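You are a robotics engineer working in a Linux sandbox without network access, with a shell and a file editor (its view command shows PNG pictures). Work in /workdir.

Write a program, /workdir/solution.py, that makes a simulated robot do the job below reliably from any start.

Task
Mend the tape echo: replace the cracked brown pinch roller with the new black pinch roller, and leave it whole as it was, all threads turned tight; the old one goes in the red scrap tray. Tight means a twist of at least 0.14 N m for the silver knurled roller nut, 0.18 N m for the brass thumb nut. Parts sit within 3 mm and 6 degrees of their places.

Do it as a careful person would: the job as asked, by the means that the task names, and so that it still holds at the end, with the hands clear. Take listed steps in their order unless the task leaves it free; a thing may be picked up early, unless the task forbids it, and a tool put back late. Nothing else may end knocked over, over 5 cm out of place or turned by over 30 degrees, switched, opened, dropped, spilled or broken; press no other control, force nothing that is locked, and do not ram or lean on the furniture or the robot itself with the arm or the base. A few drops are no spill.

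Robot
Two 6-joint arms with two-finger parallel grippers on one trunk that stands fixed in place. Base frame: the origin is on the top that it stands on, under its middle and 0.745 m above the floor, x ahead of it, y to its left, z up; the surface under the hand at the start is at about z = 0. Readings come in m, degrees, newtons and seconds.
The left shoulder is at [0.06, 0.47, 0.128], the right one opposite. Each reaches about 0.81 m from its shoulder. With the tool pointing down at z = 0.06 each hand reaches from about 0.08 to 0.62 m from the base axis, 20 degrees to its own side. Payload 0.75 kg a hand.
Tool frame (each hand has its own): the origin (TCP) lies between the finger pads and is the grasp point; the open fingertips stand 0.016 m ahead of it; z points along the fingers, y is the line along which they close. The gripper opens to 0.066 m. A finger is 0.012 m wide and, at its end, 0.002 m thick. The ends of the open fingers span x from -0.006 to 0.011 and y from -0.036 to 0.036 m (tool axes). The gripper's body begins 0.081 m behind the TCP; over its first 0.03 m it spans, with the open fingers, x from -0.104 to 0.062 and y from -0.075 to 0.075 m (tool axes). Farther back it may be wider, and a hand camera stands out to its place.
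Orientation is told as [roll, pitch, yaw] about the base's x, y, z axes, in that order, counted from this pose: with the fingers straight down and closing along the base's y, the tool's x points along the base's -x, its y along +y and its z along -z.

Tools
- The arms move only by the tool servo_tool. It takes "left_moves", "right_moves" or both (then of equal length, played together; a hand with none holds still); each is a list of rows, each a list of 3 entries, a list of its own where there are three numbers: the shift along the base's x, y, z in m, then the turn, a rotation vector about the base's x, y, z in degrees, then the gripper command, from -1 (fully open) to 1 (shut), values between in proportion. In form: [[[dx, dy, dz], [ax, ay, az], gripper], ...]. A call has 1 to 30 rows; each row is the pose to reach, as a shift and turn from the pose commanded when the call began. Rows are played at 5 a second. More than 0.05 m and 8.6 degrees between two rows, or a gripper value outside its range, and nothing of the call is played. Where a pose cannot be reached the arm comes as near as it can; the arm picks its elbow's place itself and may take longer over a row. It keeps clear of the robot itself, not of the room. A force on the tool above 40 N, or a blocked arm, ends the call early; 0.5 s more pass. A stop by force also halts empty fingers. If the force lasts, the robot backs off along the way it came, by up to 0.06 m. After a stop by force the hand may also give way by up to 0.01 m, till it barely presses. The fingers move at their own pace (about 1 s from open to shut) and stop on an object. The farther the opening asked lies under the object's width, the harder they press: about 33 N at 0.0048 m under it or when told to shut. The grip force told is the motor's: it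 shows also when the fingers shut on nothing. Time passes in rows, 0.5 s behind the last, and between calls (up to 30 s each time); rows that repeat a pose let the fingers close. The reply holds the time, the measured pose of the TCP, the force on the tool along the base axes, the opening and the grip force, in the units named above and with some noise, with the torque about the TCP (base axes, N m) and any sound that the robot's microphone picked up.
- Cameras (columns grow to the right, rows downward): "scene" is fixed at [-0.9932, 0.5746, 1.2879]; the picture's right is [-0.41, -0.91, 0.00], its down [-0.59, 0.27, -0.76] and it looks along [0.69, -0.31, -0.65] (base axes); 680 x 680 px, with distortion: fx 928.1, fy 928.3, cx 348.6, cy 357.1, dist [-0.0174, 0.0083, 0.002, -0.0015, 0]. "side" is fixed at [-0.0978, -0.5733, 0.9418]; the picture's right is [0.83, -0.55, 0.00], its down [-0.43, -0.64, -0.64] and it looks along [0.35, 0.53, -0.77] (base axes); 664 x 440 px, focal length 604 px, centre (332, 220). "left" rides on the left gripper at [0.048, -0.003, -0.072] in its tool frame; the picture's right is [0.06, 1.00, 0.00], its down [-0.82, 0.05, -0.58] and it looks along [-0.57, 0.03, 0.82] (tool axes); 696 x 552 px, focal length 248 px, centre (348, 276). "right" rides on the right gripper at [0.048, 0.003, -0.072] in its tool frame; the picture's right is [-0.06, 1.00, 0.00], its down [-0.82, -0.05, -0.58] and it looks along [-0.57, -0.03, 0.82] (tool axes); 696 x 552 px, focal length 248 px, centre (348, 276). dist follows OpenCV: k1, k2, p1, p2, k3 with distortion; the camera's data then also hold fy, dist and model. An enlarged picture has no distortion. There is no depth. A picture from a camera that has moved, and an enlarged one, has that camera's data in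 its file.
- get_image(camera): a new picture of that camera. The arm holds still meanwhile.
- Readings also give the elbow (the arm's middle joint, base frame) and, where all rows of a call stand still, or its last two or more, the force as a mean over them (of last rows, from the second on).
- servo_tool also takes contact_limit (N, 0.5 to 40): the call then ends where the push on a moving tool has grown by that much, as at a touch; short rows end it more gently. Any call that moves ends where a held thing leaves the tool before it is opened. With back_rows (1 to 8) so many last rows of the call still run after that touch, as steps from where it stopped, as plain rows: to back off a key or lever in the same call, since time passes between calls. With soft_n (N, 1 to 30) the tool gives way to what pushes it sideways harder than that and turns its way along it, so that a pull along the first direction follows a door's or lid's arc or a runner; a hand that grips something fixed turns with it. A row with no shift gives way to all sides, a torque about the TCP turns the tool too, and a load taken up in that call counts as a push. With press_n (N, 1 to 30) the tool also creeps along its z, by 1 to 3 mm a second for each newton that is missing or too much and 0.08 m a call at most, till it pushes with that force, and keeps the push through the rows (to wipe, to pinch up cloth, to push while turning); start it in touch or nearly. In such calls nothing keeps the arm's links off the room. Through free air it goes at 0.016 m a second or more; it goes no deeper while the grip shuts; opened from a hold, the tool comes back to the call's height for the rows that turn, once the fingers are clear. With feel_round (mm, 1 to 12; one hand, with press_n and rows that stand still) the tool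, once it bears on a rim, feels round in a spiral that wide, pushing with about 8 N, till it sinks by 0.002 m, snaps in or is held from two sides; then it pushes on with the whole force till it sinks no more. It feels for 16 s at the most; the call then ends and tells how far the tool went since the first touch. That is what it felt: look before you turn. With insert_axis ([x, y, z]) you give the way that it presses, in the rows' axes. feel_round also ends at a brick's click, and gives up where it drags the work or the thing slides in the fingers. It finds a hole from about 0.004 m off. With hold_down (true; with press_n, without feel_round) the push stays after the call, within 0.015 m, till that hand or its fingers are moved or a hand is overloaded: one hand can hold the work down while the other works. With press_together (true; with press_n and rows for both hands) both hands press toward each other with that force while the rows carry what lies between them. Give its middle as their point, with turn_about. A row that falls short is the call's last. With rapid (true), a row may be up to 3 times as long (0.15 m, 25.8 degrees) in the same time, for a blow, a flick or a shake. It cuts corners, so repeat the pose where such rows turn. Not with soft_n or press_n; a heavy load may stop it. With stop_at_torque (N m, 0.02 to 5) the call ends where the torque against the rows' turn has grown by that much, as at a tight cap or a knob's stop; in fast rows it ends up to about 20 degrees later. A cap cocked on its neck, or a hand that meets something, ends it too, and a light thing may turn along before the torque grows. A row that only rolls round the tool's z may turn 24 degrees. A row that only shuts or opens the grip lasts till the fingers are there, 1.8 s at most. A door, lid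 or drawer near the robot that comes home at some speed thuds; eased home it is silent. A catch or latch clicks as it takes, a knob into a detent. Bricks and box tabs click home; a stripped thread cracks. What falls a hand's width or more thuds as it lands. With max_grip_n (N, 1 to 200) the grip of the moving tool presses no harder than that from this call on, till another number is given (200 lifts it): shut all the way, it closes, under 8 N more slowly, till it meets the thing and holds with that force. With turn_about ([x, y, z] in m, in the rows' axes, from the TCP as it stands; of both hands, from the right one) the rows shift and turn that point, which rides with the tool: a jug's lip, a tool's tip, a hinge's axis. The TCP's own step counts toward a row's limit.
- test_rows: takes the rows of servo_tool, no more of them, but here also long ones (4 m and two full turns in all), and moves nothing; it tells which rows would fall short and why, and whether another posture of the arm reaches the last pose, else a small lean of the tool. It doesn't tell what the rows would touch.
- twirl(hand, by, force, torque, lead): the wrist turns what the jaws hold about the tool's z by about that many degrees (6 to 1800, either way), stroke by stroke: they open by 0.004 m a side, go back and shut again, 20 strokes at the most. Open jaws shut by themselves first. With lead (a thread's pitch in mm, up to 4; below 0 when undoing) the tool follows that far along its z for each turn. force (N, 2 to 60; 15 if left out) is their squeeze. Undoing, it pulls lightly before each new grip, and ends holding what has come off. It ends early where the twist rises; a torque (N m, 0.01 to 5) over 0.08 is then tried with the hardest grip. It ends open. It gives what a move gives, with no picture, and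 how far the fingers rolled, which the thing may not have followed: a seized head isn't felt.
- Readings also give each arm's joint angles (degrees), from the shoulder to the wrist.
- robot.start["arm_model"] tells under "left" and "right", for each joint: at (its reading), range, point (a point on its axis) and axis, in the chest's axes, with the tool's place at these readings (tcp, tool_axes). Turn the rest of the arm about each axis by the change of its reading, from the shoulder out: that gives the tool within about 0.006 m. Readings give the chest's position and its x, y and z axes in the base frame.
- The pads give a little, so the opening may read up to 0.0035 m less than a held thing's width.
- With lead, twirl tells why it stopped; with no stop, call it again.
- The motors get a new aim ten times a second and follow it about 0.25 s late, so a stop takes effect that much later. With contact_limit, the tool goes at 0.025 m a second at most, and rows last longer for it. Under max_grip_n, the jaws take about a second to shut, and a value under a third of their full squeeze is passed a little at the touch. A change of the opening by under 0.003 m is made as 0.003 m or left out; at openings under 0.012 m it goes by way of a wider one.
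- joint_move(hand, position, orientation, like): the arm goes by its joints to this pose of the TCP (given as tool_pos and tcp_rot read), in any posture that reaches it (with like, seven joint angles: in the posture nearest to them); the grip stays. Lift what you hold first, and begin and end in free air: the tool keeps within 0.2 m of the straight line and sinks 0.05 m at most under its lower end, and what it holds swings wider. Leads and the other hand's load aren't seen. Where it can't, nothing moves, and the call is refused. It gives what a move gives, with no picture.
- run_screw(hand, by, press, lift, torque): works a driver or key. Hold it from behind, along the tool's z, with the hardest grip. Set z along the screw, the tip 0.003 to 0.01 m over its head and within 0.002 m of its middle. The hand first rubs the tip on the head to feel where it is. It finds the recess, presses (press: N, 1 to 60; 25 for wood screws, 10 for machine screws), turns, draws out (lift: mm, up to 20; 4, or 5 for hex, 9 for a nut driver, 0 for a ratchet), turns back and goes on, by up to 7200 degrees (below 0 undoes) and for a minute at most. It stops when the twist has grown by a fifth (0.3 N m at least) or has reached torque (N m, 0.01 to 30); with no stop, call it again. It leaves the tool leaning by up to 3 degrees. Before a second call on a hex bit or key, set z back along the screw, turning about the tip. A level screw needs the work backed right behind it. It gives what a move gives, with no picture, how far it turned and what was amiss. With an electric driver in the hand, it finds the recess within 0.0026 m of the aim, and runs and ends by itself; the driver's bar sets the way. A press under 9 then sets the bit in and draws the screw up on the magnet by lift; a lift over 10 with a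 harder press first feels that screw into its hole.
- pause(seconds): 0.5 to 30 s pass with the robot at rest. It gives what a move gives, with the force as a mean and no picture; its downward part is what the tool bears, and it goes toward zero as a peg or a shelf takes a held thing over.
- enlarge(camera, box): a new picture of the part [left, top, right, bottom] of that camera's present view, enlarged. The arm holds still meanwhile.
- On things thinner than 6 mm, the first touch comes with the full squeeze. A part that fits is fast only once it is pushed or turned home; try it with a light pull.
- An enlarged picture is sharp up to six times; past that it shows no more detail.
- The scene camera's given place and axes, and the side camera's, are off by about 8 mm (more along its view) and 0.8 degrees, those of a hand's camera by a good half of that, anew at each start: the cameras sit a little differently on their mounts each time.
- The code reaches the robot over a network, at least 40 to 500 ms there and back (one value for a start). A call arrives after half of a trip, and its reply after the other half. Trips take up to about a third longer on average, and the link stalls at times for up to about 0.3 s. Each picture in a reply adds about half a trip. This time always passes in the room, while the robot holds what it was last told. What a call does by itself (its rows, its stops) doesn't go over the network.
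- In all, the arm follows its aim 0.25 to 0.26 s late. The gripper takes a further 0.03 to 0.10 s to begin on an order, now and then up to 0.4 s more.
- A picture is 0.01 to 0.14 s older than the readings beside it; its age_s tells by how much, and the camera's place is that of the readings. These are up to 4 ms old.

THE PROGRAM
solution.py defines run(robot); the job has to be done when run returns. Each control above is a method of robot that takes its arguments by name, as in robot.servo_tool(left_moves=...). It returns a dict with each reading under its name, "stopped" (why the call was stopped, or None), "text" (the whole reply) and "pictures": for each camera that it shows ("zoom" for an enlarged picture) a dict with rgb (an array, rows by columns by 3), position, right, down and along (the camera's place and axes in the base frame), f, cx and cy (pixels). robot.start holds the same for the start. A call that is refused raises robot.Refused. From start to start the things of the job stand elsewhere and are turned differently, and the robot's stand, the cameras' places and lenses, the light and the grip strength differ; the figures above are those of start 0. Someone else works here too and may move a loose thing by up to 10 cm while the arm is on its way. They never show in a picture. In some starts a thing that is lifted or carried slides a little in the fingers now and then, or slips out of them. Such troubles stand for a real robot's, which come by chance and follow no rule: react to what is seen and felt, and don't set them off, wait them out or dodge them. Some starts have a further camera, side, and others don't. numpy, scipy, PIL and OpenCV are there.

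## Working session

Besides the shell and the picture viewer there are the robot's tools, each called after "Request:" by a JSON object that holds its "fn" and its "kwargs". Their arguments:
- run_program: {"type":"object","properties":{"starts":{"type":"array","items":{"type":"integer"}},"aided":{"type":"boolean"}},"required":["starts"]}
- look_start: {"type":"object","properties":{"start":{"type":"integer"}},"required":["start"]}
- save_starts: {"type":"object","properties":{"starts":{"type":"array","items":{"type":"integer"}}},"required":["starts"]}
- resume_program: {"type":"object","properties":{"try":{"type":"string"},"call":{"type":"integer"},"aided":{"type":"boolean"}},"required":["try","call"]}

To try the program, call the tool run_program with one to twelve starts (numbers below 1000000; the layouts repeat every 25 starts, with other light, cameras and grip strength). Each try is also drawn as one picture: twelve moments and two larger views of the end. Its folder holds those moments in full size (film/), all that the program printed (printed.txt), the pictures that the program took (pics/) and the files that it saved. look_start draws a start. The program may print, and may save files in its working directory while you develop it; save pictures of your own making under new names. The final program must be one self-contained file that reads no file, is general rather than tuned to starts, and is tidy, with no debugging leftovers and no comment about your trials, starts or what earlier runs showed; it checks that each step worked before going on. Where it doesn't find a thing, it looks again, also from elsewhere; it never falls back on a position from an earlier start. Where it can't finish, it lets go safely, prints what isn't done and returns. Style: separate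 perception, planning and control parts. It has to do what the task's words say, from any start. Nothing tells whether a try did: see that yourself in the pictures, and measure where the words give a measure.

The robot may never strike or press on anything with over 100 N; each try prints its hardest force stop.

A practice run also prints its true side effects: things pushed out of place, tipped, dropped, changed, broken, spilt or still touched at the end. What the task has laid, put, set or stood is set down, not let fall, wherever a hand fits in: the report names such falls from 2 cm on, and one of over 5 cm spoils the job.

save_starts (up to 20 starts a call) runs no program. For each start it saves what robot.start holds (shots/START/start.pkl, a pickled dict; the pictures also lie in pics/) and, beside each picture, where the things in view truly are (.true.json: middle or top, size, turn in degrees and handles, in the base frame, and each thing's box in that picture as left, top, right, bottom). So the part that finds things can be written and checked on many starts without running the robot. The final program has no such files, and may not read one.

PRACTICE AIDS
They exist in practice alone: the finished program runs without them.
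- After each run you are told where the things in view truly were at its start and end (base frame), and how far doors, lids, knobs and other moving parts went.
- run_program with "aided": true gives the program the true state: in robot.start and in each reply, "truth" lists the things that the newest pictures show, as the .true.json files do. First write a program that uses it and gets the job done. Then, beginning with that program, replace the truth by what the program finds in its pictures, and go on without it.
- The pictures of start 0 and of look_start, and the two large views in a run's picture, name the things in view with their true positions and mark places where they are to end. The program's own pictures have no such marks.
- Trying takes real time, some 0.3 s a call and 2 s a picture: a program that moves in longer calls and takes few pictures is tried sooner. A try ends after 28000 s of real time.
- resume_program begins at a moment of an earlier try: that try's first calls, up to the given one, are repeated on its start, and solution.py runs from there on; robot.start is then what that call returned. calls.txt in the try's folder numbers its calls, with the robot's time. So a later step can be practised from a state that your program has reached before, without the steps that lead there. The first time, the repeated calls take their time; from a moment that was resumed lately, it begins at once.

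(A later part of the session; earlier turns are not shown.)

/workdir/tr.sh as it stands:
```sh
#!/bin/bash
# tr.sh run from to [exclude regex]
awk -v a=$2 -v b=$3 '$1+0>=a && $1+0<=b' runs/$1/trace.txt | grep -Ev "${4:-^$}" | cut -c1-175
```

Request:
{"fn": "run_program", "kwargs": {"starts": [26,27,28,29,30,31,34,35,37,39,41,43]}}

```text
start 26: the program ran to its end; ended at 1779 s after 980 calls; force stops 0; side effects: none; picture: runs/030_start26/film.png
truly, at the start (base frame, m): tape echo deck middle [0.275, -0.13, 0.069], turned -80.0 degrees; new black pinch roller middle [0.253, -0.448, 0.017], turned -53.0 degrees; green deck lid middle [0.298, -0.126, 0.109], turned -80.0 degrees; brass thumb nut middle [0.285, -0.051, 0.13], turned -80.0 degrees; brass thumb nut middle [0.311, -0.201, 0.131], turned -80.0 degrees; echo scrap top [0.232, 0.162, 0.004], turned -75.0 degrees; red scrap tray middle [0.232, 0.162, 0.015], turned -75.0 degrees; spare part board middle [0.232, -0.421, 0.009], turned -105.0 degrees; tape echo leaflet middle [0.593, -0.345, 0.133], turned -93.0 degrees
truly, at the end (base frame, m): tape echo deck middle [0.275, -0.13, 0.069], turned -80.0 degrees; new black pinch roller middle [0.303, -0.149, 0.081], turned -10.0 degrees; white spacer collar middle [0.302, -0.149, 0.093], turned -8.0 degrees; green deck lid middle [0.299, -0.124, 0.109], turned -80.0 degrees; silver knurled roller nut middle [0.303, -0.149, 0.104], turned -17.0 degrees; brass thumb nut middle [0.286, -0.051, 0.13], turned -51.0 degrees; brass thumb nut middle [0.311, -0.201, 0.131], turned -117.0 degrees; cracked brown pinch roller middle [0.233, 0.162, 0.011], turned -70.0 degrees; echo scrap top [0.233, 0.159, 0.004], turned -75.0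 degrees; yellow tour t-shirt middle [0.357, 0.486, 0.031], its own corners (two of the hem, then the upper outer ends) [[0.368, 0.454, 0.009], [0.375, 0.48, 0.001], [0.443, 0.544, 0.001], [0.257, 0.458, 0.002]], the middle of its top edge [0.34, 0.529, 0.002], 21% lying open; spare part board middle [0.232, -0.421, 0.009], turned -105.0 degrees; tape echo leaflet middle [0.593, -0.345, 0.133], turned -93.0 degrees; red scrap tray middle [0.233, 0.159, 0.015], turned -75.0 degrees
980 done

start 27: the program ran to its end; ended at 1448 s after 768 calls; force stops 0; side effects: none; picture: runs/030_start27/film.png
truly, at the start (base frame, m): tape echo deck middle [0.206, -0.133, 0.069], turned -54.0 degrees; new black pinch roller middle [0.295, -0.347, 0.012], turned 110.0 degrees; green deck lid middle [0.226, -0.118, 0.109], turned -54.0 degrees; brass thumb nut middle [0.181, -0.057, 0.13], turned -54.0 degrees; brass thumb nut middle [0.271, -0.18, 0.131], turned -54.0 degrees; echo scrap top [0.222, 0.119, 0.004], turned -95.0 degrees; yellow tour t-shirt middle [0.357, 0.486, 0.031], its own corners (two of the hem, then the upper outer ends) [[0.368, 0.454, 0.009], [0.375, 0.48, 0.001], [0.443, 0.544, 0.001], [0.257, 0.458, 0.002]], the middle of its top edge [0.34, 0.529, 0.002], 21% lying open; tape echo leaflet middle [0.512, -0.323, 0.133], turned -83.0 degrees; spare part board middle [0.245, -0.4, 0.009], turned -90.0 degrees
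truly, at the end (base frame, m): tape echo deck middle [0.207, -0.132, 0.069], turned -54.0 degrees; new black pinch roller middle [0.24, -0.137, 0.081], turned -175.0 degrees; white spacer collar middle [0.24, -0.138, 0.093], turned -50.0 degrees; green deck lid middle [0.226, -0.118, 0.109], turned -53.0 degrees; silver knurled roller nut middle [0.24, -0.138, 0.104], turned 8.0 degrees; brass thumb nut middle [0.181, -0.057, 0.13], turned 3.0 degrees; brass thumb nut middle [0.271, -0.18, 0.131], turned 15.0 degrees; cracked brown pinch roller middle [0.224, 0.119, 0.011], turned -86.0 degrees; echo scrap top [0.223, 0.118, 0.004], turned -95.0 degrees; yellow tour t-shirt middle [0.357, 0.486, 0.031], its own corners (two of the hem, then the upper outer ends) [[0.368, 0.454, 0.009], [0.375, 0.48, 0.001], [0.443, 0.544, 0.001], [0.257, 0.458, 0.002]], the middle of its top edge [0.34, 0.529, 0.002], 21% lying open; spare part board middle [0.245, -0.4, 0.009], turned -90.0 degrees; tape echo leaflet middle [0.512, -0.323, 0.133], turned -83.0 degrees; red scrap tray middle [0.223, 0.118, 0.015], turned -95.0 degrees
768 done

start 28: the program ran to its end; ended at 1896 s after 974 calls; force stops 0; side effects: echo nut is still touched; picture: runs/030_start28/film.png
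truly, at the start (base frame, m): tape echo deck middle [0.26, -0.183, 0.069], turned -112.0 degrees; new black pinch roller middle [0.196, -0.452, 0.014], turned 72.0 degrees; green deck lid middle [0.282, -0.192, 0.109], turned -112.0 degrees; brass thumb nut middle [0.311, -0.121, 0.13], turned -112.0 degrees; brass thumb nut middle [0.254, -0.263, 0.131], turned -112.0 degrees; echo scrap top [0.216, 0.141, 0.004], turned -75.0 degrees; yellow tour t-shirt middle [0.357, 0.486, 0.031], its own corners (two of the hem, then the upper outer ends) [[0.368, 0.454, 0.009], [0.375, 0.48, 0.001], [0.443, 0.544, 0.001], [0.257, 0.458, 0.002]], the middle of its top edge [0.34, 0.529, 0.002], 21% lying open; spare part board middle [0.242, -0.405, 0.009], turned -85.0 degrees; tape echo leaflet middle [0.574, -0.387, 0.133], turned -102.0 degrees
truly, at the end (base frame, m): tape echo deck middle [0.26, -0.183, 0.069], turned -112.0 degrees; new black pinch roller middle [0.273, -0.214, 0.081], turned 69.0 degrees; green deck lid middle [0.283, -0.191, 0.109], turned -112.0 degrees; silver knurled roller nut middle [0.273, -0.214, 0.104], turned -63.0 degrees; brass thumb nut middle [0.303, -0.456, 0.292], turned 101.0 degrees; brass thumb nut middle [0.254, -0.263, 0.131], turned -49.0 degrees; cracked brown pinch roller middle [0.214, 0.141, 0.011], turned -105.0 degrees; echo scrap top [0.216, 0.14, 0.004], turned -75.0 degrees; yellow tour t-shirt middle [0.357, 0.486, 0.031], its own corners (two of the hem, then the upper outer ends) [[0.368, 0.454, 0.009], [0.375, 0.48, 0.001], [0.443, 0.544, 0.001], [0.257, 0.458, 0.002]], the middle of its top edge [0.34, 0.529, 0.002], 21% lying open; spare part board middle [0.242, -0.405, 0.009], turned -85.0 degrees; tape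 echo leaflet middle [0.574, -0.387, 0.133], turned -102.0 degrees; red scrap tray middle [0.216, 0.14, 0.015], turned -75.0 degrees
956 Setback: the left brass thumb nut has tipped in the fingers
959 Setback: there is no room to lay the left brass thumb nut aside
962 Setback: there is no room to lay the left brass thumb nut aside
965 Setback: there is no room to lay the left brass thumb nut aside
968 Setback: there is no room to lay the left brass thumb nut aside
968 NOT DONE fit the left brass thumb nut
968 Setback: there is no room to lay the left brass thumb nut aside
969 Setback: there is no room to lay the left brass thumb nut aside
970 Setback: there is no room to lay the left brass thumb nut aside
971 Setback: there is no room to lay the left brass thumb nut aside
972 Setback: there is no room to lay the left brass thumb nut aside

start 29: the program ran to its end; ended at 1667 s after 1011 calls; force stops 0; side effects: none; picture: runs/030_start29/film.png
truly, at the start (base frame, m): tape echo deck middle [0.28, -0.169, 0.069], turned -55.0 degrees; new black pinch roller middle [0.196, -0.458, 0.014], turned -8.0 degrees; green deck lid middle [0.3, -0.155, 0.109], turned -55.0 degrees; brass thumb nut middle [0.256, -0.093, 0.13], turned -55.0 degrees; brass thumb nut middle [0.344, -0.217, 0.131], turned -55.0 degrees; echo scrap top [0.228, 0.145, 0.004], turned -77.0 degrees; yellow tour t-shirt middle [0.357, 0.486, 0.031], its own corners (two of the hem, then the upper outer ends) [[0.368, 0.454, 0.009], [0.375, 0.48, 0.001], [0.443, 0.544, 0.001], [0.257, 0.458, 0.002]], the middle of its top edge [0.34, 0.529, 0.002], 21% lying open; spare part board middle [0.224, -0.414, 0.009], turned -103.0 degrees; tape echo leaflet middle [0.573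, -0.382, 0.133], turned -88.0 degrees
truly, at the end (base frame, m): tape echo deck middle [0.28, -0.169, 0.069], turned -55.0 degrees; new black pinch roller middle [0.314, -0.175, 0.081], turned 88.0 degrees; white spacer collar middle [0.313, -0.175, 0.093], turned -93.0 degrees; green deck lid middle [0.301, -0.155, 0.109], turned -55.0 degrees; silver knurled roller nut middle [0.314, -0.175, 0.104], turned -24.0 degrees; brass thumb nut middle [0.256, -0.093, 0.13], turned -5.0 degrees; brass thumb nut middle [0.344, -0.217, 0.131], turned 1.0 degrees; cracked brown pinch roller middle [0.233, 0.144, 0.011], turned -111.0 degrees; echo scrap top [0.233, 0.146, 0.004], turned -77.0 degrees; yellow tour t-shirt middle [0.357, 0.486, 0.031], its own corners (two of the hem, then the upper outer ends) [[0.368, 0.454, 0.009], [0.375, 0.48, 0.001], [0.443, 0.544, 0.001], [0.257, 0.458, 0.002]], the middle of its top edge [0.34, 0.529, 0.002], 21% lying open; spare part board middle [0.224, -0.414, 0.009], turned -103.0 degrees; tape echo leaflet middle [0.573, -0.382, 0.133], turned -88.0 degrees; red scrap tray middle [0.233, 0.146, 0.015], turned -77.0 degrees
371 Setback: the new roller is not where it was
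1011 done

start 30: the program ran to its end; ended at 1501 s after 910 calls; force stops 0; side effects: none; picture: runs/030_start30/film.png
truly, at the start (base frame, m): tape echo deck middle [0.227, -0.108, 0.069], turned -90.0 degrees; new black pinch roller middle [0.259, -0.389, 0.017], turned -48.0 degrees; green deck lid middle [0.251, -0.107, 0.109], turned -90.0 degrees; brass thumb nut middle [0.251, -0.031, 0.13], turned -90.0 degrees; brass thumb nut middle [0.252, -0.183, 0.131], turned -90.0 degrees; echo scrap top [0.211, 0.135, 0.004], turned -116.0 degrees; tape echo leaflet middle [0.523, -0.36, 0.133], turned -83.0 degrees; red scrap tray middle [0.211, 0.135, 0.015], turned -116.0 degrees; spare part board middle [0.244, -0.351, 0.009], turned -116.0 degrees
truly, at the end (base frame, m): tape echo deck middle [0.227, -0.108, 0.069], turned -90.0 degrees; new black pinch roller middle [0.251, -0.132, 0.081], turned -10.0 degrees; white spacer collar middle [0.252, -0.131, 0.093], turned 0.0 degrees; green deck lid middle [0.252, -0.106, 0.108], turned -90.0 degrees; silver knurled roller nut middle [0.251, -0.131, 0.104], turned -33.0 degrees; brass thumb nut middle [0.251, -0.031, 0.13], turned -83.0 degrees; brass thumb nut middle [0.252, -0.183, 0.131], turned -58.0 degrees; cracked brown pinch roller middle [0.208, 0.133, 0.011], turned -91.0 degrees; echo scrap top [0.211, 0.135, 0.004], turned -116.0 degrees; yellow tour t-shirt middle [0.357, 0.486, 0.031], its own corners (two of the hem, then the upper outer ends) [[0.368, 0.454, 0.009], [0.375, 0.48, 0.001], [0.443, 0.544, 0.001], [0.257, 0.458, 0.002]], the middle of its top edge [0.34, 0.529, 0.002], 21% lying open; spare part board middle [0.244, -0.351, 0.009], turned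 -116.0 degrees; tape echo leaflet middle [0.523, -0.36, 0.133], turned -83.0 degrees; red scrap tray middle [0.211, 0.135, 0.015], turned -116.0 degrees
864 Setback: the fingers did not close on the left brass thumb nut
910 done

start 31: the program ran to its end; ended at 1335 s after 762 calls; force stops 0; side effects: none; picture: runs/030_start31/film.png
truly, at the start (base frame, m): tape echo deck middle [0.205, -0.172, 0.069], turned -67.0 degrees; new black pinch roller middle [0.21, -0.451, 0.015], turned 107.0 degrees; green deck lid middle [0.227, -0.163, 0.109], turned -67.0 degrees; brass thumb nut middle [0.197, -0.093, 0.13], turned -67.0 degrees; brass thumb nut middle [0.256, -0.233, 0.131], turned -67.0 degrees; echo scrap top [0.245, 0.169, 0.004], turned -101.0 degrees; tape echo leaflet middle [0.539, -0.386, 0.133], turned -93.0 degrees; yellow tour t-shirt middle [0.357, 0.486, 0.031], its own corners (two of the hem, then the upper outer ends) [[0.368, 0.454, 0.009], [0.375, 0.48, 0.001], [0.443, 0.544, 0.001], [0.257, 0.458, 0.002]], the middle of its top edge [0.34, 0.529, 0.002], 21% lying open; spare part board middle [0.244, -0.403, 0.009], turned -92.0 degrees; red scrap tray middle [0.245, 0.169, 0.015], turned -101.0 degrees
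truly, at the end (base frame, m): tape echo deck middle [0.205, -0.172, 0.069], turned -67.0 degrees; new black pinch roller middle [0.236, -0.185, 0.081], turned 105.0 degrees; green deck lid middle [0.228, -0.163, 0.109], turned -67.0 degrees; black head cover middle [0.227, -0.163, 0.093], turned -67.0 degrees; brass thumb nut middle [0.197, -0.093, 0.13], turned -44.0 degrees; brass thumb nut middle [0.256, -0.233, 0.131], turned -12.0 degrees; cracked brown pinch roller middle [0.244, 0.167, 0.011], turned -95.0 degrees; echo scrap top [0.246, 0.167, 0.004], turned -101.0 degrees; yellow tour t-shirt middle [0.357, 0.486, 0.031], its own corners (two of the hem, then the upper outer ends) [[0.368, 0.454, 0.009], [0.375, 0.48, 0.001], [0.443, 0.544, 0.001], [0.257, 0.458, 0.002]], the middle of its top edge [0.34, 0.529, 0.002], 21% lying open; spare part board middle [0.244, -0.403, 0.009], turned -92.0 degrees; tape echo leaflet middle [0.539, -0.386, 0.133], turned -93.0 degrees; red scrap tray middle [0.246, 0.167, 0.015], turned -101.0 degrees
762 done

start 34: the program ran to its end; ended at 1375 s after 770 calls; force stops 0; side effects: none; picture: runs/030_start34/film.png
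truly, at the start (base frame, m): tape echo deck middle [0.208, -0.075, 0.069], turned -74.0 degrees; new black pinch roller middle [0.216, -0.332, 0.017], turned -130.0 degrees; green deck lid middle [0.231, -0.069, 0.109], turned -74.0 degrees; brass thumb nut middle [0.209, 0.004, 0.13], turned -74.0 degrees; brass thumb nut middle [0.252, -0.142, 0.131], turned -74.0 degrees; echo scrap top [0.151, 0.233, 0.004], turned -106.0 degrees; red scrap tray middle [0.151, 0.233, 0.015], turned -106.0 degrees; tape echo leaflet middle [0.468, -0.303, 0.133], turned -83.0 degrees; spare part board middle [0.189, -0.308, 0.009], turned -73.0 degrees
truly, at the end (base frame, m): tape echo deck middle [0.208, -0.075, 0.069], turned -74.0 degrees; new black pinch roller middle [0.237, -0.092, 0.081], turned -106.0 degrees; white spacer collar middle [0.237, -0.092, 0.093], turned -88.0 degrees; green deck lid middle [0.231, -0.067, 0.109], turned -74.0 degrees; silver knurled roller nut middle [0.237, -0.092, 0.104], turned -29.0 degrees; brass thumb nut middle [0.209, 0.004, 0.13], turned -74.0 degrees; brass thumb nut middle [0.252, -0.141, 0.131], turned -16.0 degrees; cracked brown pinch roller middle [0.151, 0.233, 0.011], turned -92.0 degrees; echo scrap top [0.151, 0.232, 0.004], turned -106.0 degrees; tape echo leaflet middle [0.468, -0.303, 0.133], turned -83.0 degrees; yellow tour t-shirt middle [0.307, 0.586, 0.031], its own corners (two of the hem, then the upper outer ends) [[0.318, 0.554, 0.009], [0.325, 0.58, 0.001], [0.393, 0.644, 0.001], [0.207, 0.559, 0.002]], the middle of its top edge [0.29, 0.629, 0.002], 21% lying open; spare part board middle [0.189, -0.308, 0.009], turned -73.0 degrees; red scrap tray middle [0.151, 0.232, 0.015], turned -106.0 degrees
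770 done

start 35: the program ran to its end; ended at 1277 s after 637 calls; force stops 0; side effects: none; picture: runs/030_start35/film.png
truly, at the start (base frame, m): tape echo deck middle [0.324, -0.221, 0.069], turned -110.0 degrees; new black pinch roller middle [0.243, -0.501, 0.015], turned 119.0 degrees; green deck lid middle [0.347, -0.229, 0.109], turned -110.0 degrees; brass thumb nut middle [0.373, -0.158, 0.13], turned -110.0 degrees; brass thumb nut middle [0.32, -0.3, 0.131], turned -110.0 degrees; echo scrap top [0.23, 0.077, 0.004], turned -105.0 degrees; yellow tour t-shirt middle [0.357, 0.436, 0.031], its own corners (two of the hem, then the upper outer ends) [[0.368, 0.404, 0.009], [0.375, 0.43, 0.001], [0.443, 0.494, 0.001], [0.257, 0.408, 0.002]], the middle of its top edge [0.34, 0.479, 0.002], 21% lying open; spare part board middle [0.245, -0.449, 0.009], turned -75.0 degrees; tape echo leaflet middle [0.571, -0.393, 0.133], turned -89.0 degrees
truly, at the end (base frame, m): tape echo deck middle [0.324, -0.221, 0.069], turned -110.0 degrees; new black pinch roller middle [0.338, -0.252, 0.081], turned -175.0 degrees; green deck lid middle [0.348, -0.228, 0.109], turned -110.0 degrees; brass thumb nut middle [0.251, -0.257, 0.076], turned 94.0 degrees; brass thumb nut middle [0.23, -0.299, 0.076], turned 155.0 degrees; cracked brown pinch roller middle [0.232, 0.075, 0.011], turned -90.0 degrees; echo scrap top [0.231, 0.077, 0.004], turned -105.0 degrees; yellow tour t-shirt middle [0.357, 0.436, 0.031], its own corners (two of the hem, then the upper outer ends) [[0.368, 0.404, 0.009], [0.375, 0.43, 0.001], [0.443, 0.494, 0.001], [0.257, 0.408, 0.002]], the middle of its top edge [0.34, 0.479, 0.002], 21% lying open; spare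 part board middle [0.245, -0.449, 0.009], turned -75.0 degrees; tape echo leaflet middle [0.571, -0.393, 0.133], turned -89.0 degrees
618 Setback: the right brass thumb nut slipped out of the fingers
624 Setback: the right hand has no way to take the right brass thumb nut
628 Setback: the right hand has no way to take the right brass thumb nut
632 Setback: the right hand has no way to take the right brass thumb nut
636 Setback: the right hand has no way to take the right brass thumb nut
636 NOT DONE fit the right brass thumb nut

start 37: the program ran to its end; ended at 1524 s after 862 calls; force stops 0; side effects: none; picture: runs/030_start37/film.png
truly, at the start (base frame, m): tape echo deck middle [0.21, -0.06, 0.069], turned -104.0 degrees; new black pinch roller middle [0.228, -0.376, 0.014], turned 113.0 degrees; green deck lid middle [0.234, -0.066, 0.109], turned -104.0 degrees; brass thumb nut middle [0.252, 0.008, 0.13], turned -104.0 degrees; brass thumb nut middle [0.216, -0.14, 0.131], turned -104.0 degrees; echo scrap top [0.277, 0.208, 0.004], turned -67.0 degrees; red scrap tray middle [0.277, 0.208, 0.015], turned -67.0 degrees; spare part board middle [0.26, -0.328, 0.009], turned -65.0 degrees; tape echo leaflet middle [0.527, -0.374, 0.133], turned -78.0 degrees
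truly, at the end (base frame, m): tape echo deck middle [0.211, -0.06, 0.069], turned -104.0 degrees; new black pinch roller middle [0.229, -0.089, 0.081], turned -50.0 degrees; green deck lid middle [0.233, -0.066, 0.109], turned -103.0 degrees; black head cover middle [0.234, -0.066, 0.093], turned -104.0 degrees; brass thumb nut middle [0.252, 0.008, 0.13], turned 88.0 degrees; brass thumb nut middle [0.216, -0.14, 0.131], turned -45.0 degrees; cracked brown pinch roller middle [0.279, 0.21, 0.011], turned -83.0 degrees; echo scrap top [0.278, 0.208, 0.004], turned -67.0 degrees; yellow tour t-shirt middle [0.357, 0.536, 0.031], its own corners (two of the hem, then the upper outer ends) [[0.368, 0.504, 0.009], [0.375, 0.53, 0.001], [0.443, 0.594, 0.001], [0.257, 0.508, 0.002]], the middle of its top edge [0.34, 0.579, 0.002], 21% lying open; tape echo leaflet middle [0.527, -0.374, 0.133], turned -78.0 degrees; spare part board middle [0.26, -0.328, 0.009], turned -65.0 degrees; red scrap tray middle [0.278, 0.208, 0.015], turned -67.0 degrees
698 Setback: stopped in row 1 (right hand): the held thing left the tool; the commanded pose is now the measured o
862 done

start 39: the program ran to its end; ended at 1572 s after 840 calls; force stops 0; side effects: none; picture: runs/030_start39/film.png
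truly, at the start (base frame, m): tape echo deck middle [0.303, -0.168, 0.069], turned -75.0 degrees; new black pinch roller middle [0.209, -0.421, 0.017], turned 159.0 degrees; green deck lid middle [0.327, -0.161, 0.109], turned -75.0 degrees; brass thumb nut middle [0.307, -0.088, 0.13], turned -75.0 degrees; brass thumb nut middle [0.346, -0.235, 0.131], turned -75.0 degrees; echo scrap top [0.267, 0.158, 0.004], turned -109.0 degrees; yellow tour t-shirt middle [0.357, 0.486, 0.031], its own corners (two of the hem, then the upper outer ends) [[0.368, 0.454, 0.009], [0.375, 0.48, 0.001], [0.443, 0.544, 0.001], [0.257, 0.458, 0.002]], the middle of its top edge [0.34, 0.529, 0.002], 21% lying open; spare part board middle [0.246, -0.414, 0.009], turned -99.0 degrees; tape echo leaflet middle [0.591, -0.346, 0.133], turned -89.0 degrees; red scrap tray middle [0.267, 0.158, 0.015], turned -109.0 degrees
truly, at the end (base frame, m): tape echo deck middle [0.303, -0.168, 0.069], turned -75.0 degrees; new black pinch roller middle [0.333, -0.185, 0.081], turned -157.0 degrees; green deck lid middle [0.327, -0.162, 0.109], turned -75.0 degrees; brass thumb nut middle [0.307, -0.088, 0.13], turned -9.0 degrees; brass thumb nut middle [0.346, -0.235, 0.131], turned -38.0 degrees; cracked brown pinch roller middle [0.267, 0.157, 0.011], turned -76.0 degrees; echo scrap top [0.268, 0.157, 0.004], turned -109.0 degrees; yellow tour t-shirt middle [0.357, 0.486, 0.031], its own corners (two of the hem, then the upper outer ends) [[0.368, 0.454, 0.009], [0.375, 0.48, 0.001], [0.443, 0.544, 0.001], [0.257, 0.458, 0.002]], the middle of its top edge [0.34, 0.529, 0.002], 21% lying open; spare part board middle [0.246, -0.414, 0.009], turned -99.0 degrees; tape echo leaflet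 middle [0.591, -0.346, 0.133], turned -89.0 degrees; red scrap tray middle [0.268, 0.157, 0.015], turned -109.0 degrees
840 done

start 41: the program ran to its end; ended at 1361 s after 739 calls; force stops 0; side effects: none; picture: runs/030_start41/film.png
truly, at the start (base frame, m): tape echo deck middle [0.209, -0.078, 0.069], turned -110.0 degrees; new black pinch roller middle [0.293, -0.279, 0.015], turned 43.0 degrees; green deck lid middle [0.232, -0.086, 0.109], turned -110.0 degrees; brass thumb nut middle [0.257, -0.015, 0.13], turned -110.0 degrees; brass thumb nut middle [0.206, -0.158, 0.131], turned -110.0 degrees; echo scrap top [0.194, 0.219, 0.004], turned -70.0 degrees; spare part board middle [0.245, -0.3, 0.009], turned -90.0 degrees; red scrap tray middle [0.194, 0.219, 0.015], turned -70.0 degrees; tape echo leaflet middle [0.546, -0.34, 0.133], turned -96.0 degrees
truly, at the end (base frame, m): tape echo deck middle [0.209, -0.078, 0.069], turned -110.0 degrees; new black pinch roller middle [0.223, -0.109, 0.081], turned -63.0 degrees; white spacer collar middle [0.223, -0.109, 0.093], turned -160.0 degrees; green deck lid middle [0.231, -0.086, 0.109], turned -110.0 degrees; black head cover middle [0.232, -0.087, 0.093], turned -110.0 degrees; brass thumb nut middle [0.257, -0.015, 0.13], turned -98.0 degrees; brass thumb nut middle [0.206, -0.158, 0.131], turned -31.0 degrees; cracked brown pinch roller middle [0.196, 0.221, 0.011], turned -94.0 degrees; echo scrap top [0.194, 0.218, 0.004], turned -70.0 degrees; yellow tour t-shirt middle [0.357, 0.586, 0.031], its own corners (two of the hem, then the upper outer ends) [[0.368, 0.554, 0.009], [0.375, 0.58, 0.001], [0.443, 0.644, 0.001], [0.257, 0.558, 0.002]], the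 middle of its top edge [0.34, 0.629, 0.002], 21% lying open; spare part board middle [0.245, -0.3, 0.009], turned -90.0 degrees; tape echo leaflet middle [0.546, -0.34, 0.133], turned -96.0 degrees; red scrap tray middle [0.194, 0.218, 0.015], turned -70.0 degrees
739 done

start 43: the program ran to its end; ended at 872 s after 435 calls; force stops 0; side effects: none; picture: runs/030_start43/film.png
truly, at the start (base frame, m): tape echo deck middle [0.189, -0.179, 0.069], turned -65.0 degrees; new black pinch roller middle [0.19, -0.421, 0.017], turned -145.0 degrees; green deck lid middle [0.211, -0.169, 0.109], turned -65.0 degrees; brass thumb nut middle [0.178, -0.1, 0.13], turned -65.0 degrees; brass thumb nut middle [0.243, -0.238, 0.131], turned -65.0 degrees; echo scrap top [0.205, 0.122, 0.004], turned -109.0 degrees; tape echo leaflet middle [0.553, -0.421, 0.133], turned -101.0 degrees; yellow tour t-shirt middle [0.357, 0.486, 0.031], its own corners (two of the hem, then the upper outer ends) [[0.368, 0.454, 0.009], [0.375, 0.48, 0.001], [0.443, 0.544, 0.001], [0.257, 0.458, 0.002]], the middle of its top edge [0.34, 0.529, 0.002], 21% lying open; spare part board middle [0.231, -0.403, 0.009], turned -88.0 degrees
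truly, at the end (base frame, m): tape echo deck middle [0.189, -0.179, 0.069], turned -65.0 degrees; new black pinch roller middle [0.19, -0.421, 0.017], turned -145.0 degrees; white spacer collar middle [0.235, -0.127, 0.075], turned -111.0 degrees; green deck lid middle [0.361, -0.097, 0.039], turned -65.0 degrees; silver knurled roller nut middle [0.28, -0.218, 0.076], turned -161.0 degrees; black head cover middle [0.356, -0.363, 0.023], turned -65.0 degrees; brass thumb nut middle [0.159, -0.259, 0.076], turned 109.0 degrees; brass thumb nut middle [0.182, -0.303, 0.076], turned -156.0 degrees; cracked brown pinch roller middle [0.206, 0.123, 0.011], turned -95.0 degrees; echo scrap top [0.205, 0.122, 0.004], turned -109.0 degrees; yellow tour t-shirt middle [0.357, 0.486, 0.031], its own corners (two of the hem, then the upper outer ends) [[0.368, 0.454, 0.009], [0.375, 0.48, 0.001], [0.443, 0.544, 0.001], [0.257, 0.458, 0.002]], the middle of its top edge [0.34, 0.529, 0.002], 21% lying open; spare part board middle [0.231, -0.403, 0.009], turned -88.0 degrees; tape echo leaflet middle [0.553, -0.421, 0.133], turned -101.0 degrees; red scrap tray middle [0.205, 0.122, 0.015], turned -109.0 degrees
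362 Setback: the fingers met something at the new roller
386 Setback: the fingers met something at the new roller
402 Setback: the fingers met something at the new roller
418 Setback: the fingers met something at the new roller
434 Setback: the fingers met something at the new roller
434 NOT DONE fit the new roller
```

```bash
cd /workdir
for r in runs/030_*; do echo "$r $(grep press_till $r/trace.txt | awk '{print $4,$5}' | tr '\n' ';') probes: $(awk '/=====/{if(k!="")printf "%s:%d ",k,c; k=$4;c=0} /line_up/{c++}' $r/trace.txt)"; done; grep -n "=====\|PRINT" runs/030_start28/trace.txt | tail -22 | cut -c1-120
```

```text
runs/030_start26 True 6; probes: 0:0 1:0 2:0 3:1 4:1 5:1 6:1 7:1 8:1 9:2 10:1 11:1 12:1 13:3 14:1 15:1 16:5 
runs/030_start27 True 7; probes: 0:0 1:0 2:0 3:1 4:1 5:1 6:1 7:1 8:1 9:2 10:1 11:1 12:1 13:2 14:1 15:1 16:2 
runs/030_start28 True 7; probes: 0:0 1:0 2:0 3:1 4:1 5:1 6:1 7:1 8:1 9:2 10:2 11:1 12:1 13:2 14:1 15:1 
runs/030_start29 True 4; probes: 0:0 1:0 2:0 3:1 4:1 5:1 6:1 7:1 8:1 9:2 10:2 11:1 12:1 13:3 14:1 15:2 16:6 
runs/030_start30 True 4; probes: 0:0 1:0 2:0 3:1 4:1 5:1 6:1 7:1 8:1 9:2 10:2 11:1 12:1 13:5 14:1 15:1 16:1 
runs/030_start31 True 3; probes: 0:0 1:0 2:0 3:1 4:1 5:1 6:1 7:1 8:1 9:2 10:2 11:1 12:1 13:1 14:1 15:1 16:1 
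runs/030_start34 True 6; probes: 0:0 1:0 2:0 3:1 4:1 5:1 6:1 7:1 8:1 9:2 10:1 11:1 12:1 13:1 14:1 15:1 16:1 
runs/030_start35 True 4; probes: 0:0 1:0 2:0 3:1 4:1 5:1 6:1 7:1 8:1 9:2 10:1 11:1 12:1 13:1 14:1 
runs/030_start37 True 4; probes: 0:0 1:0 2:0 3:1 4:1 5:1 6:1 7:1 8:1 9:2 10:2 11:1 12:1 13:2 14:1 15:1 16:3 
runs/030_start39 True 14; probes: 0:0 1:0 2:0 3:1 4:1 5:1 6:1 7:1 8:1 9:2 10:1 11:1 12:2 13:1 14:1 15:1 16:2 
runs/030_start41 True 4; probes: 0:0 1:0 2:0 3:1 4:1 5:1 6:1 7:1 8:1 9:2 10:1 11:1 12:1 13:1 14:1 15:1 16:1 
runs/030_start43  probes: 0:0 1:0 2:0 3:1 4:1 5:1 6:1 7:1 8:1 9:2 
268:210 470s  ===== 6 take off the head cover
300:238 526s  ===== 7 take off the silver roller nut
381:297 665s  ===== 8 take off the spacer
418:322 709s  ===== 9 put the old roller in the scrap tray
485:374 811s  ===== 10 fit the new roller
562:429 910s  ===== 11 fit the spacer
605:456 957s  ===== 12 fit the silver roller nut
739:546 1141s  ===== 13 fit the head cover
829:610 1249s  ===== 14 fit the lid
865:639 1306s  ===== 15 fit the right brass thumb nut
983:719 1470s  ===== 16 fit the left brass thumb nut
1335:956 1856s  PRINT Setback: the left brass thumb nut has tipped in the fingers
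1341:959 1861s  PRINT Setback: there is no room to lay the left brass thumb nut aside
1347:962 1866s  PRINT Setback: there is no room to lay the left brass thumb nut aside
1352:965 1871s  PRINT Setback: there is no room to lay the left brass thumb nut aside
1358:968 1876s  PRINT Setback: there is no room to lay the left brass thumb nut aside
1359:968 1876s  PRINT NOT DONE fit the left brass thumb nut
1360:968 1876s  PRINT Setback: there is no room to lay the left brass thumb nut aside
1361:969 1879s  PRINT Setback: there is no room to lay the left brass thumb nut aside
1362:970 1882s  PRINT Setback: there is no room to lay the left brass thumb nut aside
1363:971 1884s  PRINT Setback: there is no room to lay the left brass thumb nut aside
1364:972 1886s  PRINT Setback: there is no room to lay the left brass thumb nut aside
```

```bash
cd /workdir && sed -n '983,1345p' runs/030_start28/trace.txt | grep -v "nudge\|settle\|travel\|advance" | cut -c1-130 | awk 'NR<75 || NR>190'
```

```text
719 1470s  ===== 16 fit the left brass thumb nut
719 1470s  >reach_for left brass thumb nut
722 1474s   fit_in deck [-1.1 0.1 -1.5 0.5 -1.0 -0.0] m157 s0.93 d0.3
722 1474s   fit_in left brass thumb nut [-0.1 -0.8 -0.5 0.1 0.9 0.0] m75 s0.96 d0.5
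722 1474s   _note left brass thumb nut (-86.2 -60.4 70.0 y12 l0.0)
724 1477s   fit_in deck [-0.1 -0.1 -0.3 0.0 -0.3 0.0] m115 s0.88 d0.3
724 1477s   fit_in left brass thumb nut [0.2 0.3 -0.4 -0.5 1.2 0.0] m74 s0.91 d0.4
724 1477s   _note left brass thumb nut (-86.0 -60.0 70.0 y12 l0.0)
729 1486s  grip r (-86.4 -59.8 87.8 y12 l0.6) F[-1, 1, 0] Mz-0.01 w26.0 g33
732 1490s  fit_in left brass thumb nut [-0.8 0.3 0.0 -1.4 0.9 0.0] m53 s0.83 d0.2
732 1490s  fit_in left brass thumb nut [-0.8 0.3 0.1 -1.8 1.0 0.0] m51 s0.80 d0.4
732 1490s  see_load held (0.4 0.1 17.8 y-0 l0.0)
732 1490s  fit_in deck [-0.0 0.1 -0.1 0.1 0.1 -0.1] m97 s0.92 d0.4
732 1490s  >start_thread left brass thumb nut
736 1504s   fit_in left brass thumb nut [-0.3 -0.2 -0.0 0.7 -0.7 0.0] m60 s0.95 d0.1
736 1504s   see_load held (0.7 -0.1 17.8 y-0 l0.0)
736 1504s   fit_in deck [2.4 0.6 -0.3 0.1 0.0 -0.1] m179 s0.89 d0.3
736 1504s   fit_in deck [-1.1 -0.6 -0.0 0.0 -0.0 -0.0] m19 s0.95 d0.2
736 1504s   sight_pin (-1.1 75.4 125.0 y-0 l0.0)
738 1506s   fit_in left brass thumb nut [0.6 0.2 -0.0 0.1 2.2 0.0] m55 s0.87 d0.1
738 1506s   see_load held (0.1 0.1 17.9 y-0 l0.0)
738 1506s   fit_in deck [0.1 -0.4 -0.9 0.1 0.5 0.1] m223 s0.88 d0.2
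744 1516s   fit_in left brass thumb nut [-0.5 -0.3 -0.0 0.7 -0.9 0.0] m59 s0.94 d0.1
744 1516s   see_load held (0.7 -0.1 17.9 y-0 l0.0)
744 1516s   fit_in deck [1.1 -0.4 -0.4 0.2 0.5 0.1] m209 s0.85 d0.2
750 1525s   fit_in left brass thumb nut [0.0 -0.0 -0.0 0.5 -0.9 0.0] m62 s0.98 d0.1
750 1525s   see_load held (0.6 -0.1 17.9 y-0 l0.0)
750 1525s   fit_in deck [0.8 -0.0 -0.5 0.0 0.4 0.0] m206 s0.84 d0.2
756 1534s   fit_in left brass thumb nut [0.0 0.0 -0.0 0.3 -1.0 0.0] m61 s0.97 d0.1
756 1534s   see_load held (0.6 -0.1 18.0 y-0 l0.0)
756 1534s   fit_in deck [0.9 -0.1 -0.4 0.0 0.5 -0.0] m202 s0.82 d0.2
762 1544s   fit_in left brass thumb nut [0.0 -0.0 -0.0 0.5 -1.1 0.0] m60 s0.95 d0.1
762 1544s   see_load held (0.6 -0.1 18.0 y-0 l0.0)
762 1544s   fit_in deck [0.8 -0.2 -0.4 0.1 0.3 -0.0] m201 s0.82 d0.2
762 1544s   line_up 26 load (-1.4 75.8 140.6 y-135 l0.9)
764 1548s   lower_to 132.5: load (-1.0 77.2 139.8 y-135 l1.2)
767 1552s   fit_in left brass thumb nut [0.5 0.0 -0.0 -0.7 -0.5 -0.0] m55 s0.87 d0.2
767 1552s   see_load held (0.1 -0.1 18.0 y-0 l0.0)
767 1552s   fit_in deck [-0.6 0.3 -0.2 0.1 -0.1 0.0] m209 s0.84 d0.2
773 1562s   fit_in left brass thumb nut [0.0 -0.0 -0.0 -0.7 -0.5 -0.0] m56 s0.89 d0.1
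773 1562s   see_load held (0.0 -0.1 18.0 y-0 l0.0)
773 1562s   fit_in deck [1.7 -0.2 -0.6 0.0 0.8 -0.1] m194 s0.79 d0.2
778 1569s   fit_in left brass thumb nut [-0.5 -0.1 0.0 -0.1 -3.9 -0.0] m60 s0.97 d0.1
778 1569s   see_load held (0.5 -0.2 18.0 y-0 l0.0)
778 1569s   fit_in deck [1.2 -0.3 -0.8 0.1 0.6 -0.0] m193 s0.78 d0.2
784 1579s   fit_in left brass thumb nut [0.5 0.0 0.0 -0.5 -0.5 -0.0] m57 s0.90 d0.1
784 1579s   see_load held (0.1 -0.1 18.0 y-0 l0.0)
784 1579s   fit_in deck [0.5 0.1 -0.7 0.0 0.2 0.0] m193 s0.78 d0.2
790 1588s   fit_in left brass thumb nut [-0.3 -0.3 0.0 1.5 -3.0 0.0] m56 s0.90 d0.2
790 1588s   see_load held (0.4 -0.4 18.0 y-0 l0.0)
790 1588s   fit_in deck [1.7 0.1 -1.1 0.1 0.8 0.0] m187 s0.76 d0.2
790 1588s   line_up 26 load (-2.2 76.4 143.1 y-135 l0.8)
796 1600s   lower_to 132.5: load (0.8 78.4 138.5 y-135 l1.7)
799 1604s   fit_in left brass thumb nut [-1.0 0.3 0.0 -0.3 -1.1 -0.0] m37 s0.59 d0.2
799 1604s   fit_in left brass thumb nut [-3.1 0.3 6.3 1.9 -7.7 -0.0] m36 s0.67 d0.8
799 1604s   see_load held (1.4 -0.1 18.0 y-0 l0.0)
799 1604s   fit_in deck [2.2 -1.0 -2.1 -0.1 1.2 -0.0] m187 s0.76 d0.2
805 1614s   fit_in left brass thumb nut [0.1 -0.1 0.0 -0.9 -2.7 0.0] m40 s0.65 d0.2
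805 1614s   fit_in left brass thumb nut [-2.5 -0.1 7.1 3.2 -6.1 0.0] m37 s0.66 d0.5
805 1614s   see_load held (1.3 -0.2 18.0 y-0 l0.0)
805 1614s   fit_in deck [-2.0 0.8 2.6 0.1 -0.7 0.0] m186 s0.77 d0.2
811 1623s   fit_in left brass thumb nut [-0.1 0.2 0.0 0.7 -1.7 -0.0] m34 s0.55 d0.2
811 1623s   fit_in left brass thumb nut [-2.7 0.1 7.2 2.2 -5.0 0.0] m33 s0.59 d0.9
811 1623s   see_load held (1.4 0.0 18.0 y-0 l0.0)
811 1623s   fit_in deck [2.6 -0.4 -2.8 -0.0 1.0 -0.0] m189 s0.76 d0.2
817 1633s   fit_in left brass thumb nut [-0.2 -0.1 0.0 -0.2 0.4 -0.0] m32 s0.51 d0.2
817 1633s   fit_in left brass thumb nut [-2.3 -0.2 6.6 1.9 -6.9 -0.0] m36 s0.65 d0.9
817 1633s   see_load held (1.6 -0.1 18.0 y-0 l0.0)
817 1633s   fit_in deck [0.5 -0.7 -0.8 -0.1 0.4 -0.0] m186 s0.76 d0.2
823 1643s   fit_in left brass thumb nut [0.2 0.0 0.0 -0.3 -1.7 -0.0] m36 s0.57 d0.2
823 1643s   fit_in left brass thumb nut [-2.1 -0.0 6.5 1.2 -6.7 0.0] m40 s0.71 d0.5
823 1643s   see_load held (1.4 -0.1 18.0 y-0 l0.0)
823 1643s   fit_in deck [-2.3 1.3 3.9 -0.0 -0.6 -0.0] m179 s0.74 d0.3
823 1643s   line_up 27 load (3.2 75.3 137.3 y-135 l1.5)
962 1866s  fit_in left brass thumb nut [0.0 0.0 -0.3 -0.3 -0.8 -0.0] m38 s0.79 d0.6
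962 1866s  see_load held (-0.1 0.2 13.5 y-0 l17.1)
```

```bash
cd /workdir && ./tr.sh 030_start28 736 800 "fit_in left|see_load" | cut -c1-140 | head -90; ./tr.sh 030_start28 945 960 | cut -c1-140
```

```text
736 1504s   fit_in deck [2.4 0.6 -0.3 0.1 0.0 -0.1] m179 s0.89 d0.3
736 1504s   fit_in deck [-1.1 -0.6 -0.0 0.0 -0.0 -0.0] m19 s0.95 d0.2
736 1504s   sight_pin (-1.1 75.4 125.0 y-0 l0.0)
737 1506s   travel 1 (-1.5 74.8 165.8 y-135 l0.0) miss 1.0
738 1506s   fit_in deck [0.1 -0.4 -0.9 0.1 0.5 0.1] m223 s0.88 d0.2
740 1511s   nudge [0.1 0.4 0.8 0.4 -0.1 0.1] r (-1.3 75.1 157.0 y-135 l0.4) F[1, 2, 0] Mz-0.03 w25.7 g33
741 1512s   nudge [-0.2 -0.1 -0.8 -0.1 0.1 0.1] r (-1.1 75.5 158.7 y-135 l0.2) F[2, 4, 0] Mz0.00 w25.7 g33
742 1514s   nudge [0.6 1.6 -0.3 0.4 -0.2 0.1] r (-1.8 74.0 158.1 y-135 l0.5) F[-1, -2, -2] Mz0.02 w25.7 g33
743 1516s   nudge [0.4 0.9 -1.1 0.2 -0.1 0.1] r (-1.6 74.6 159.0 y-135 l0.2) F[0, -1, -1] Mz-0.01 w25.7 g33
743 1516s   settle 5 [0.4 0.9 -1.1 0.2 -0.1 0.1]
744 1516s   fit_in deck [1.1 -0.4 -0.4 0.2 0.5 0.1] m209 s0.85 d0.2
745 1518s   nudge [-0.8 -0.5 -1.0 0.3 0.8 -0.1] r (-0.9 75.4 158.8 y-135 l0.9) F[1, 2, 1] Mz0.02 w25.7 g33
746 1520s   nudge [0.6 0.6 1.1 0.9 0.4 0.0] r (-2.1 74.5 156.8 y-135 l1.0) F[-1, -1, -2] Mz-0.04 w25.7 g33
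747 1522s   nudge [-0.5 -0.8 -0.3 0.3 0.8 -0.1] r (-1.2 75.7 158.2 y-135 l0.9) F[2, 3, 1] Mz-0.03 w25.7 g33
748 1523s   nudge [0.4 0.3 -0.4 0.5 0.5 0.0] r (-2.0 74.7 158.3 y-135 l0.7) F[-1, 0, -2] Mz0.05 w25.7 g33
749 1525s   nudge [-0.6 -0.6 -0.3 0.3 0.7 -0.1] r (-1.0 75.5 158.2 y-135 l0.7) F[1, 1, 0] Mz0.02 w25.7 g33
749 1525s   settle 5 [-0.6 -0.6 -0.3 0.3 0.7 -0.1]
750 1525s   fit_in deck [0.8 -0.0 -0.5 0.0 0.4 0.0] m206 s0.84 d0.2
751 1528s   nudge [0.3 -0.0 -0.2 0.6 1.2 -0.0] r (-2.1 75.1 158.1 y-135 l1.4) F[0, -1, 0] Mz-0.01 w25.7 g33
753 1531s   nudge [0.3 0.3 0.8 0.2 -0.1 -0.0] r (-1.7 74.6 157.2 y-135 l0.2) F[1, 2, -1] Mz0.00 w25.7 g33
754 1533s   nudge [-0.4 0.7 -0.2 -0.2 0.1 -0.0] r (-1.0 74.1 158.2 y-135 l0.2) F[0, 0, -1] Mz-0.02 w25.7 g33
755 1534s   nudge [0.3 -0.2 -0.4 -0.4 -0.1 -0.0] r (-1.7 74.9 158.3 y-135 l0.4) F[0, -1, -1] Mz-0.01 w25.7 g33
755 1534s   settle 5 [0.3 -0.2 -0.4 -0.4 -0.1 -0.0]
756 1534s   fit_in deck [0.9 -0.1 -0.4 0.0 0.5 -0.0] m202 s0.82 d0.2
757 1537s   nudge [0.3 0.5 -0.1 -0.0 0.6 0.0] r (-1.9 74.4 158.1 y-135 l0.6) F[-2, -4, -3] Mz-0.02 w25.7 g32
758 1539s   nudge [0.1 0.4 -0.6 -0.0 0.6 -0.0] r (-1.7 74.5 158.6 y-135 l0.6) F[-1, -2, -2] Mz-0.04 w25.7 g33
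759 1540s   nudge [-0.2 -0.4 -0.9 -0.2 0.7 0.0] r (-1.4 75.2 158.9 y-135 l0.7) F[-1, 0, -1] Mz0.00 w25.7 g32
760 1542s   nudge [-0.3 -0.1 -0.0 0.1 0.6 -0.0] r (-1.3 75.0 158.0 y-135 l0.6) F[-2, -3, -2] Mz0.01 w25.7 g33
761 1544s   nudge [-0.4 -0.2 -0.3 0.1 0.6 -0.0] r (-1.2 75.2 158.2 y-135 l0.6) F[1, 1, 0] Mz-0.02 w25.7 g33
761 1544s   settle 5 [-0.4 -0.2 -0.3 0.1 0.6 -0.0]
762 1544s   fit_in deck [0.8 -0.2 -0.4 0.1 0.3 -0.0] m201 s0.82 d0.2
762 1544s   line_up 26 load (-1.4 75.8 140.6 y-135 l0.9)
764 1548s   advance 2 of 8.1 left 7.3 r (-1.6 76.5 157.8 y-135 l1.2) F[1, 1, 4] Mz0.05 w25.7 g33
764 1548s   lower_to 132.5: load (-1.0 77.2 139.8 y-135 l1.2)
766 1552s   travel 2 (-1.4 74.9 166.0 y-135 l0.0) miss 0.2
767 1552s   fit_in deck [-0.6 0.3 -0.2 0.1 -0.1 0.0] m209 s0.84 d0.2
769 1556s   nudge [1.4 -0.3 1.4 0.1 0.2 0.0] r (-2.5 75.6 156.6 y-135 l0.2) F[-2, 2, 0] Mz-0.02 w25.7 g33
770 1558s   nudge [1.3 -0.6 1.1 0.0 0.1 -0.1] r (-2.4 75.9 156.9 y-135 l0.1) F[-2, 0, 0] Mz0.01 w25.7 g33
771 1560s   nudge [-3.5 0.1 -0.2 -0.1 0.9 0.0] r (2.2 75.2 158.2 y-135 l0.9) F[1, 0, 0] Mz-0.01 w25.7 g33
772 1562s   nudge [-1.3 -0.7 -0.6 -0.3 0.3 0.1] r (0.1 75.9 158.6 y-135 l0.4) F[0, 0, -2] Mz-0.01 w25.7 g33
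772 1562s   settle 5 [-1.3 -0.7 -0.6 -0.3 0.3 0.1]
773 1562s   fit_in deck [1.7 -0.2 -0.6 0.0 0.8 -0.1] m194 s0.79 d0.2
774 1564s   nudge [0.4 -0.1 -0.8 0.0 1.1 -0.1] r (-1.7 75.4 158.8 y-135 l1.1) F[0, 0, -2] Mz0.00 w25.7 g34
775 1566s   nudge [-0.4 0.1 -0.9 0.1 1.3 -0.1] r (-1.1 75.3 158.9 y-135 l1.3) F[0, 0, -1] Mz-0.06 w25.7 g33
777 1569s   nudge [0.0 -0.2 -0.8 -0.2 -0.0 -0.1] r (-1.0 75.4 158.8 y-135 l0.2) F[-1, -1, -2] Mz-0.04 w25.7 g33
777 1569s   settle 4 [0.0 -0.2 -0.8 -0.2 -0.0 -0.1]
778 1569s   fit_in deck [1.2 -0.3 -0.8 0.1 0.6 -0.0] m193 s0.78 d0.2
779 1572s   nudge [0.9 -0.3 -1.6 0.1 0.7 -0.1] r (-2.4 75.2 159.7 y-135 l0.7) F[3, 3, 2] Mz-0.04 w25.7 g33
780 1574s   nudge [0.8 -0.2 -1.6 0.1 0.7 -0.1] r (-2.4 75.1 159.7 y-135 l0.7) F[-1, 1, 2] Mz-0.03 w25.7 g33
781 1576s   nudge [0.2 0.3 -1.4 0.3 0.9 -0.2] r (-1.8 74.7 159.4 y-134 l1.0) F[-1, -2, -2] Mz-0.01 w25.7 g33
782 1577s   nudge [-0.2 1.3 -1.6 0.5 0.9 -0.1] r (-1.4 73.8 159.6 y-135 l1.0) F[1, 2, 8] Mz0.01 w25.7 g33
783 1579s   nudge [-0.2 1.2 -1.6 0.4 0.9 0.2] r (-1.3 73.8 159.6 y-135 l0.9) F[0, 0, 1] Mz-0.02 w25.7 g33
783 1579s   settle 5 [-0.2 1.2 -1.6 0.4 0.9 0.2]
784 1579s   fit_in deck [0.5 0.1 -0.7 0.0 0.2 0.0] m193 s0.78 d0.2
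785 1582s   nudge [0.4 1.5 -2.2 0.2 1.2 -0.0] r (-1.8 73.8 160.3 y-135 l1.2) F[0, 1, 5] Mz-0.02 w25.7 g33
786 1583s   nudge [-0.1 0.3 -2.0 -0.0 1.4 -0.1] r (-1.3 75.0 160.0 y-135 l1.4) F[0, -1, 0] Mz0.00 w25.7 g32
788 1587s   nudge [-0.4 -0.7 -2.0 -0.1 0.0 -0.0] r (-0.7 75.9 160.1 y-135 l0.1) F[2, 2, 8] Mz-0.01 w25.7 g34
789 1588s   nudge [-0.3 -0.7 -2.1 -0.2 -0.0 -0.0] r (-0.7 75.9 160.1 y-135 l0.2) F[-1, -1, 2] Mz-0.05 w25.7 g33
789 1588s   settle 5 [-0.3 -0.7 -2.1 -0.2 -0.0 -0.0]
790 1588s   fit_in deck [1.7 0.1 -1.1 0.1 0.8 0.0] m187 s0.76 d0.2
790 1588s   line_up 26 load (-2.2 76.4 143.1 y-135 l0.8)
796 1600s   advance 6 of 10.6 left 6.0 r (0.4 77.5 156.5 y-135 l1.7) F[6, 5, 14] Mz-0.04 w25.7 g33
796 1600s   lower_to 132.5: load (0.8 78.4 138.5 y-135 l1.7)
798 1604s   travel 2 (0.3 74.8 166.0 y-135 l0.0) miss 2.5
799 1604s   fit_in deck [2.2 -1.0 -2.1 -0.1 1.2 -0.0] m187 s0.76 d0.2
949 1847s   settle 5 [-4.8 -0.7 -7.9 -1.0 0.6 0.2]
950 1847s   fit_in left brass thumb nut [-0.0 -0.0 -0.0 0.0 0.2 0.0] m37 s0.77 d0.2
950 1847s   fit_in left brass thumb nut [0.0 -0.0 -0.3 -0.1 -0.7 -0.0] m36 s0.75 d0.6
950 1847s   see_load held (-0.2 0.2 13.5 y-0 l17.4)
950 1847s   fit_in deck [-0.4 -0.2 0.5 -0.0 -0.2 0.0] m90 s0.71 d0.4
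955 1856s   settle 5 [-5.1 -1.0 -7.5 -1.2 0.7 0.3]
956 1856s   fit_in left brass thumb nut [-0.0 -0.0 -0.0 -0.0 0.2 0.0] m36 s0.75 d0.2
956 1856s   fit_in left brass thumb nut [0.0 -0.0 -0.2 0.0 -0.3 0.0] m35 s0.73 d0.7
956 1856s   see_load held (-0.1 0.2 13.5 y-0 l17.1)
956 1856s   fit_in deck [-0.2 -0.1 0.3 0.0 -0.2 0.0] m87 s0.69 d0.5
956 1856s   line_up 27 load (2.9 76.6 147.2 y-136 l1.5)
956 1856s  PRINT Setback: the left brass thumb nut has tipped in the fingers
958 1861s  travel 1 (-0.3 74.7 195.8 y-136 l18.1) miss 1.7
959 1861s  fit_in left brass thumb nut [-0.0 0.1 -0.0 -0.0 -0.0 -0.0] m38 s0.79 d0.2
959 1861s  fit_in left brass thumb nut [0.0 0.0 -0.3 -0.0 -0.7 0.0] m38 s0.79 d0.6
959 1861s  see_load held (-0.1 0.2 13.5 y-0 l17.2)
959 1861s  fit_in deck [1.8 -0.6 0.6 -0.2 0.3 0.1] m110 s0.75 d0.6
959 1861s  PRINT Setback: there is no room to lay the left brass thumb nut aside
```

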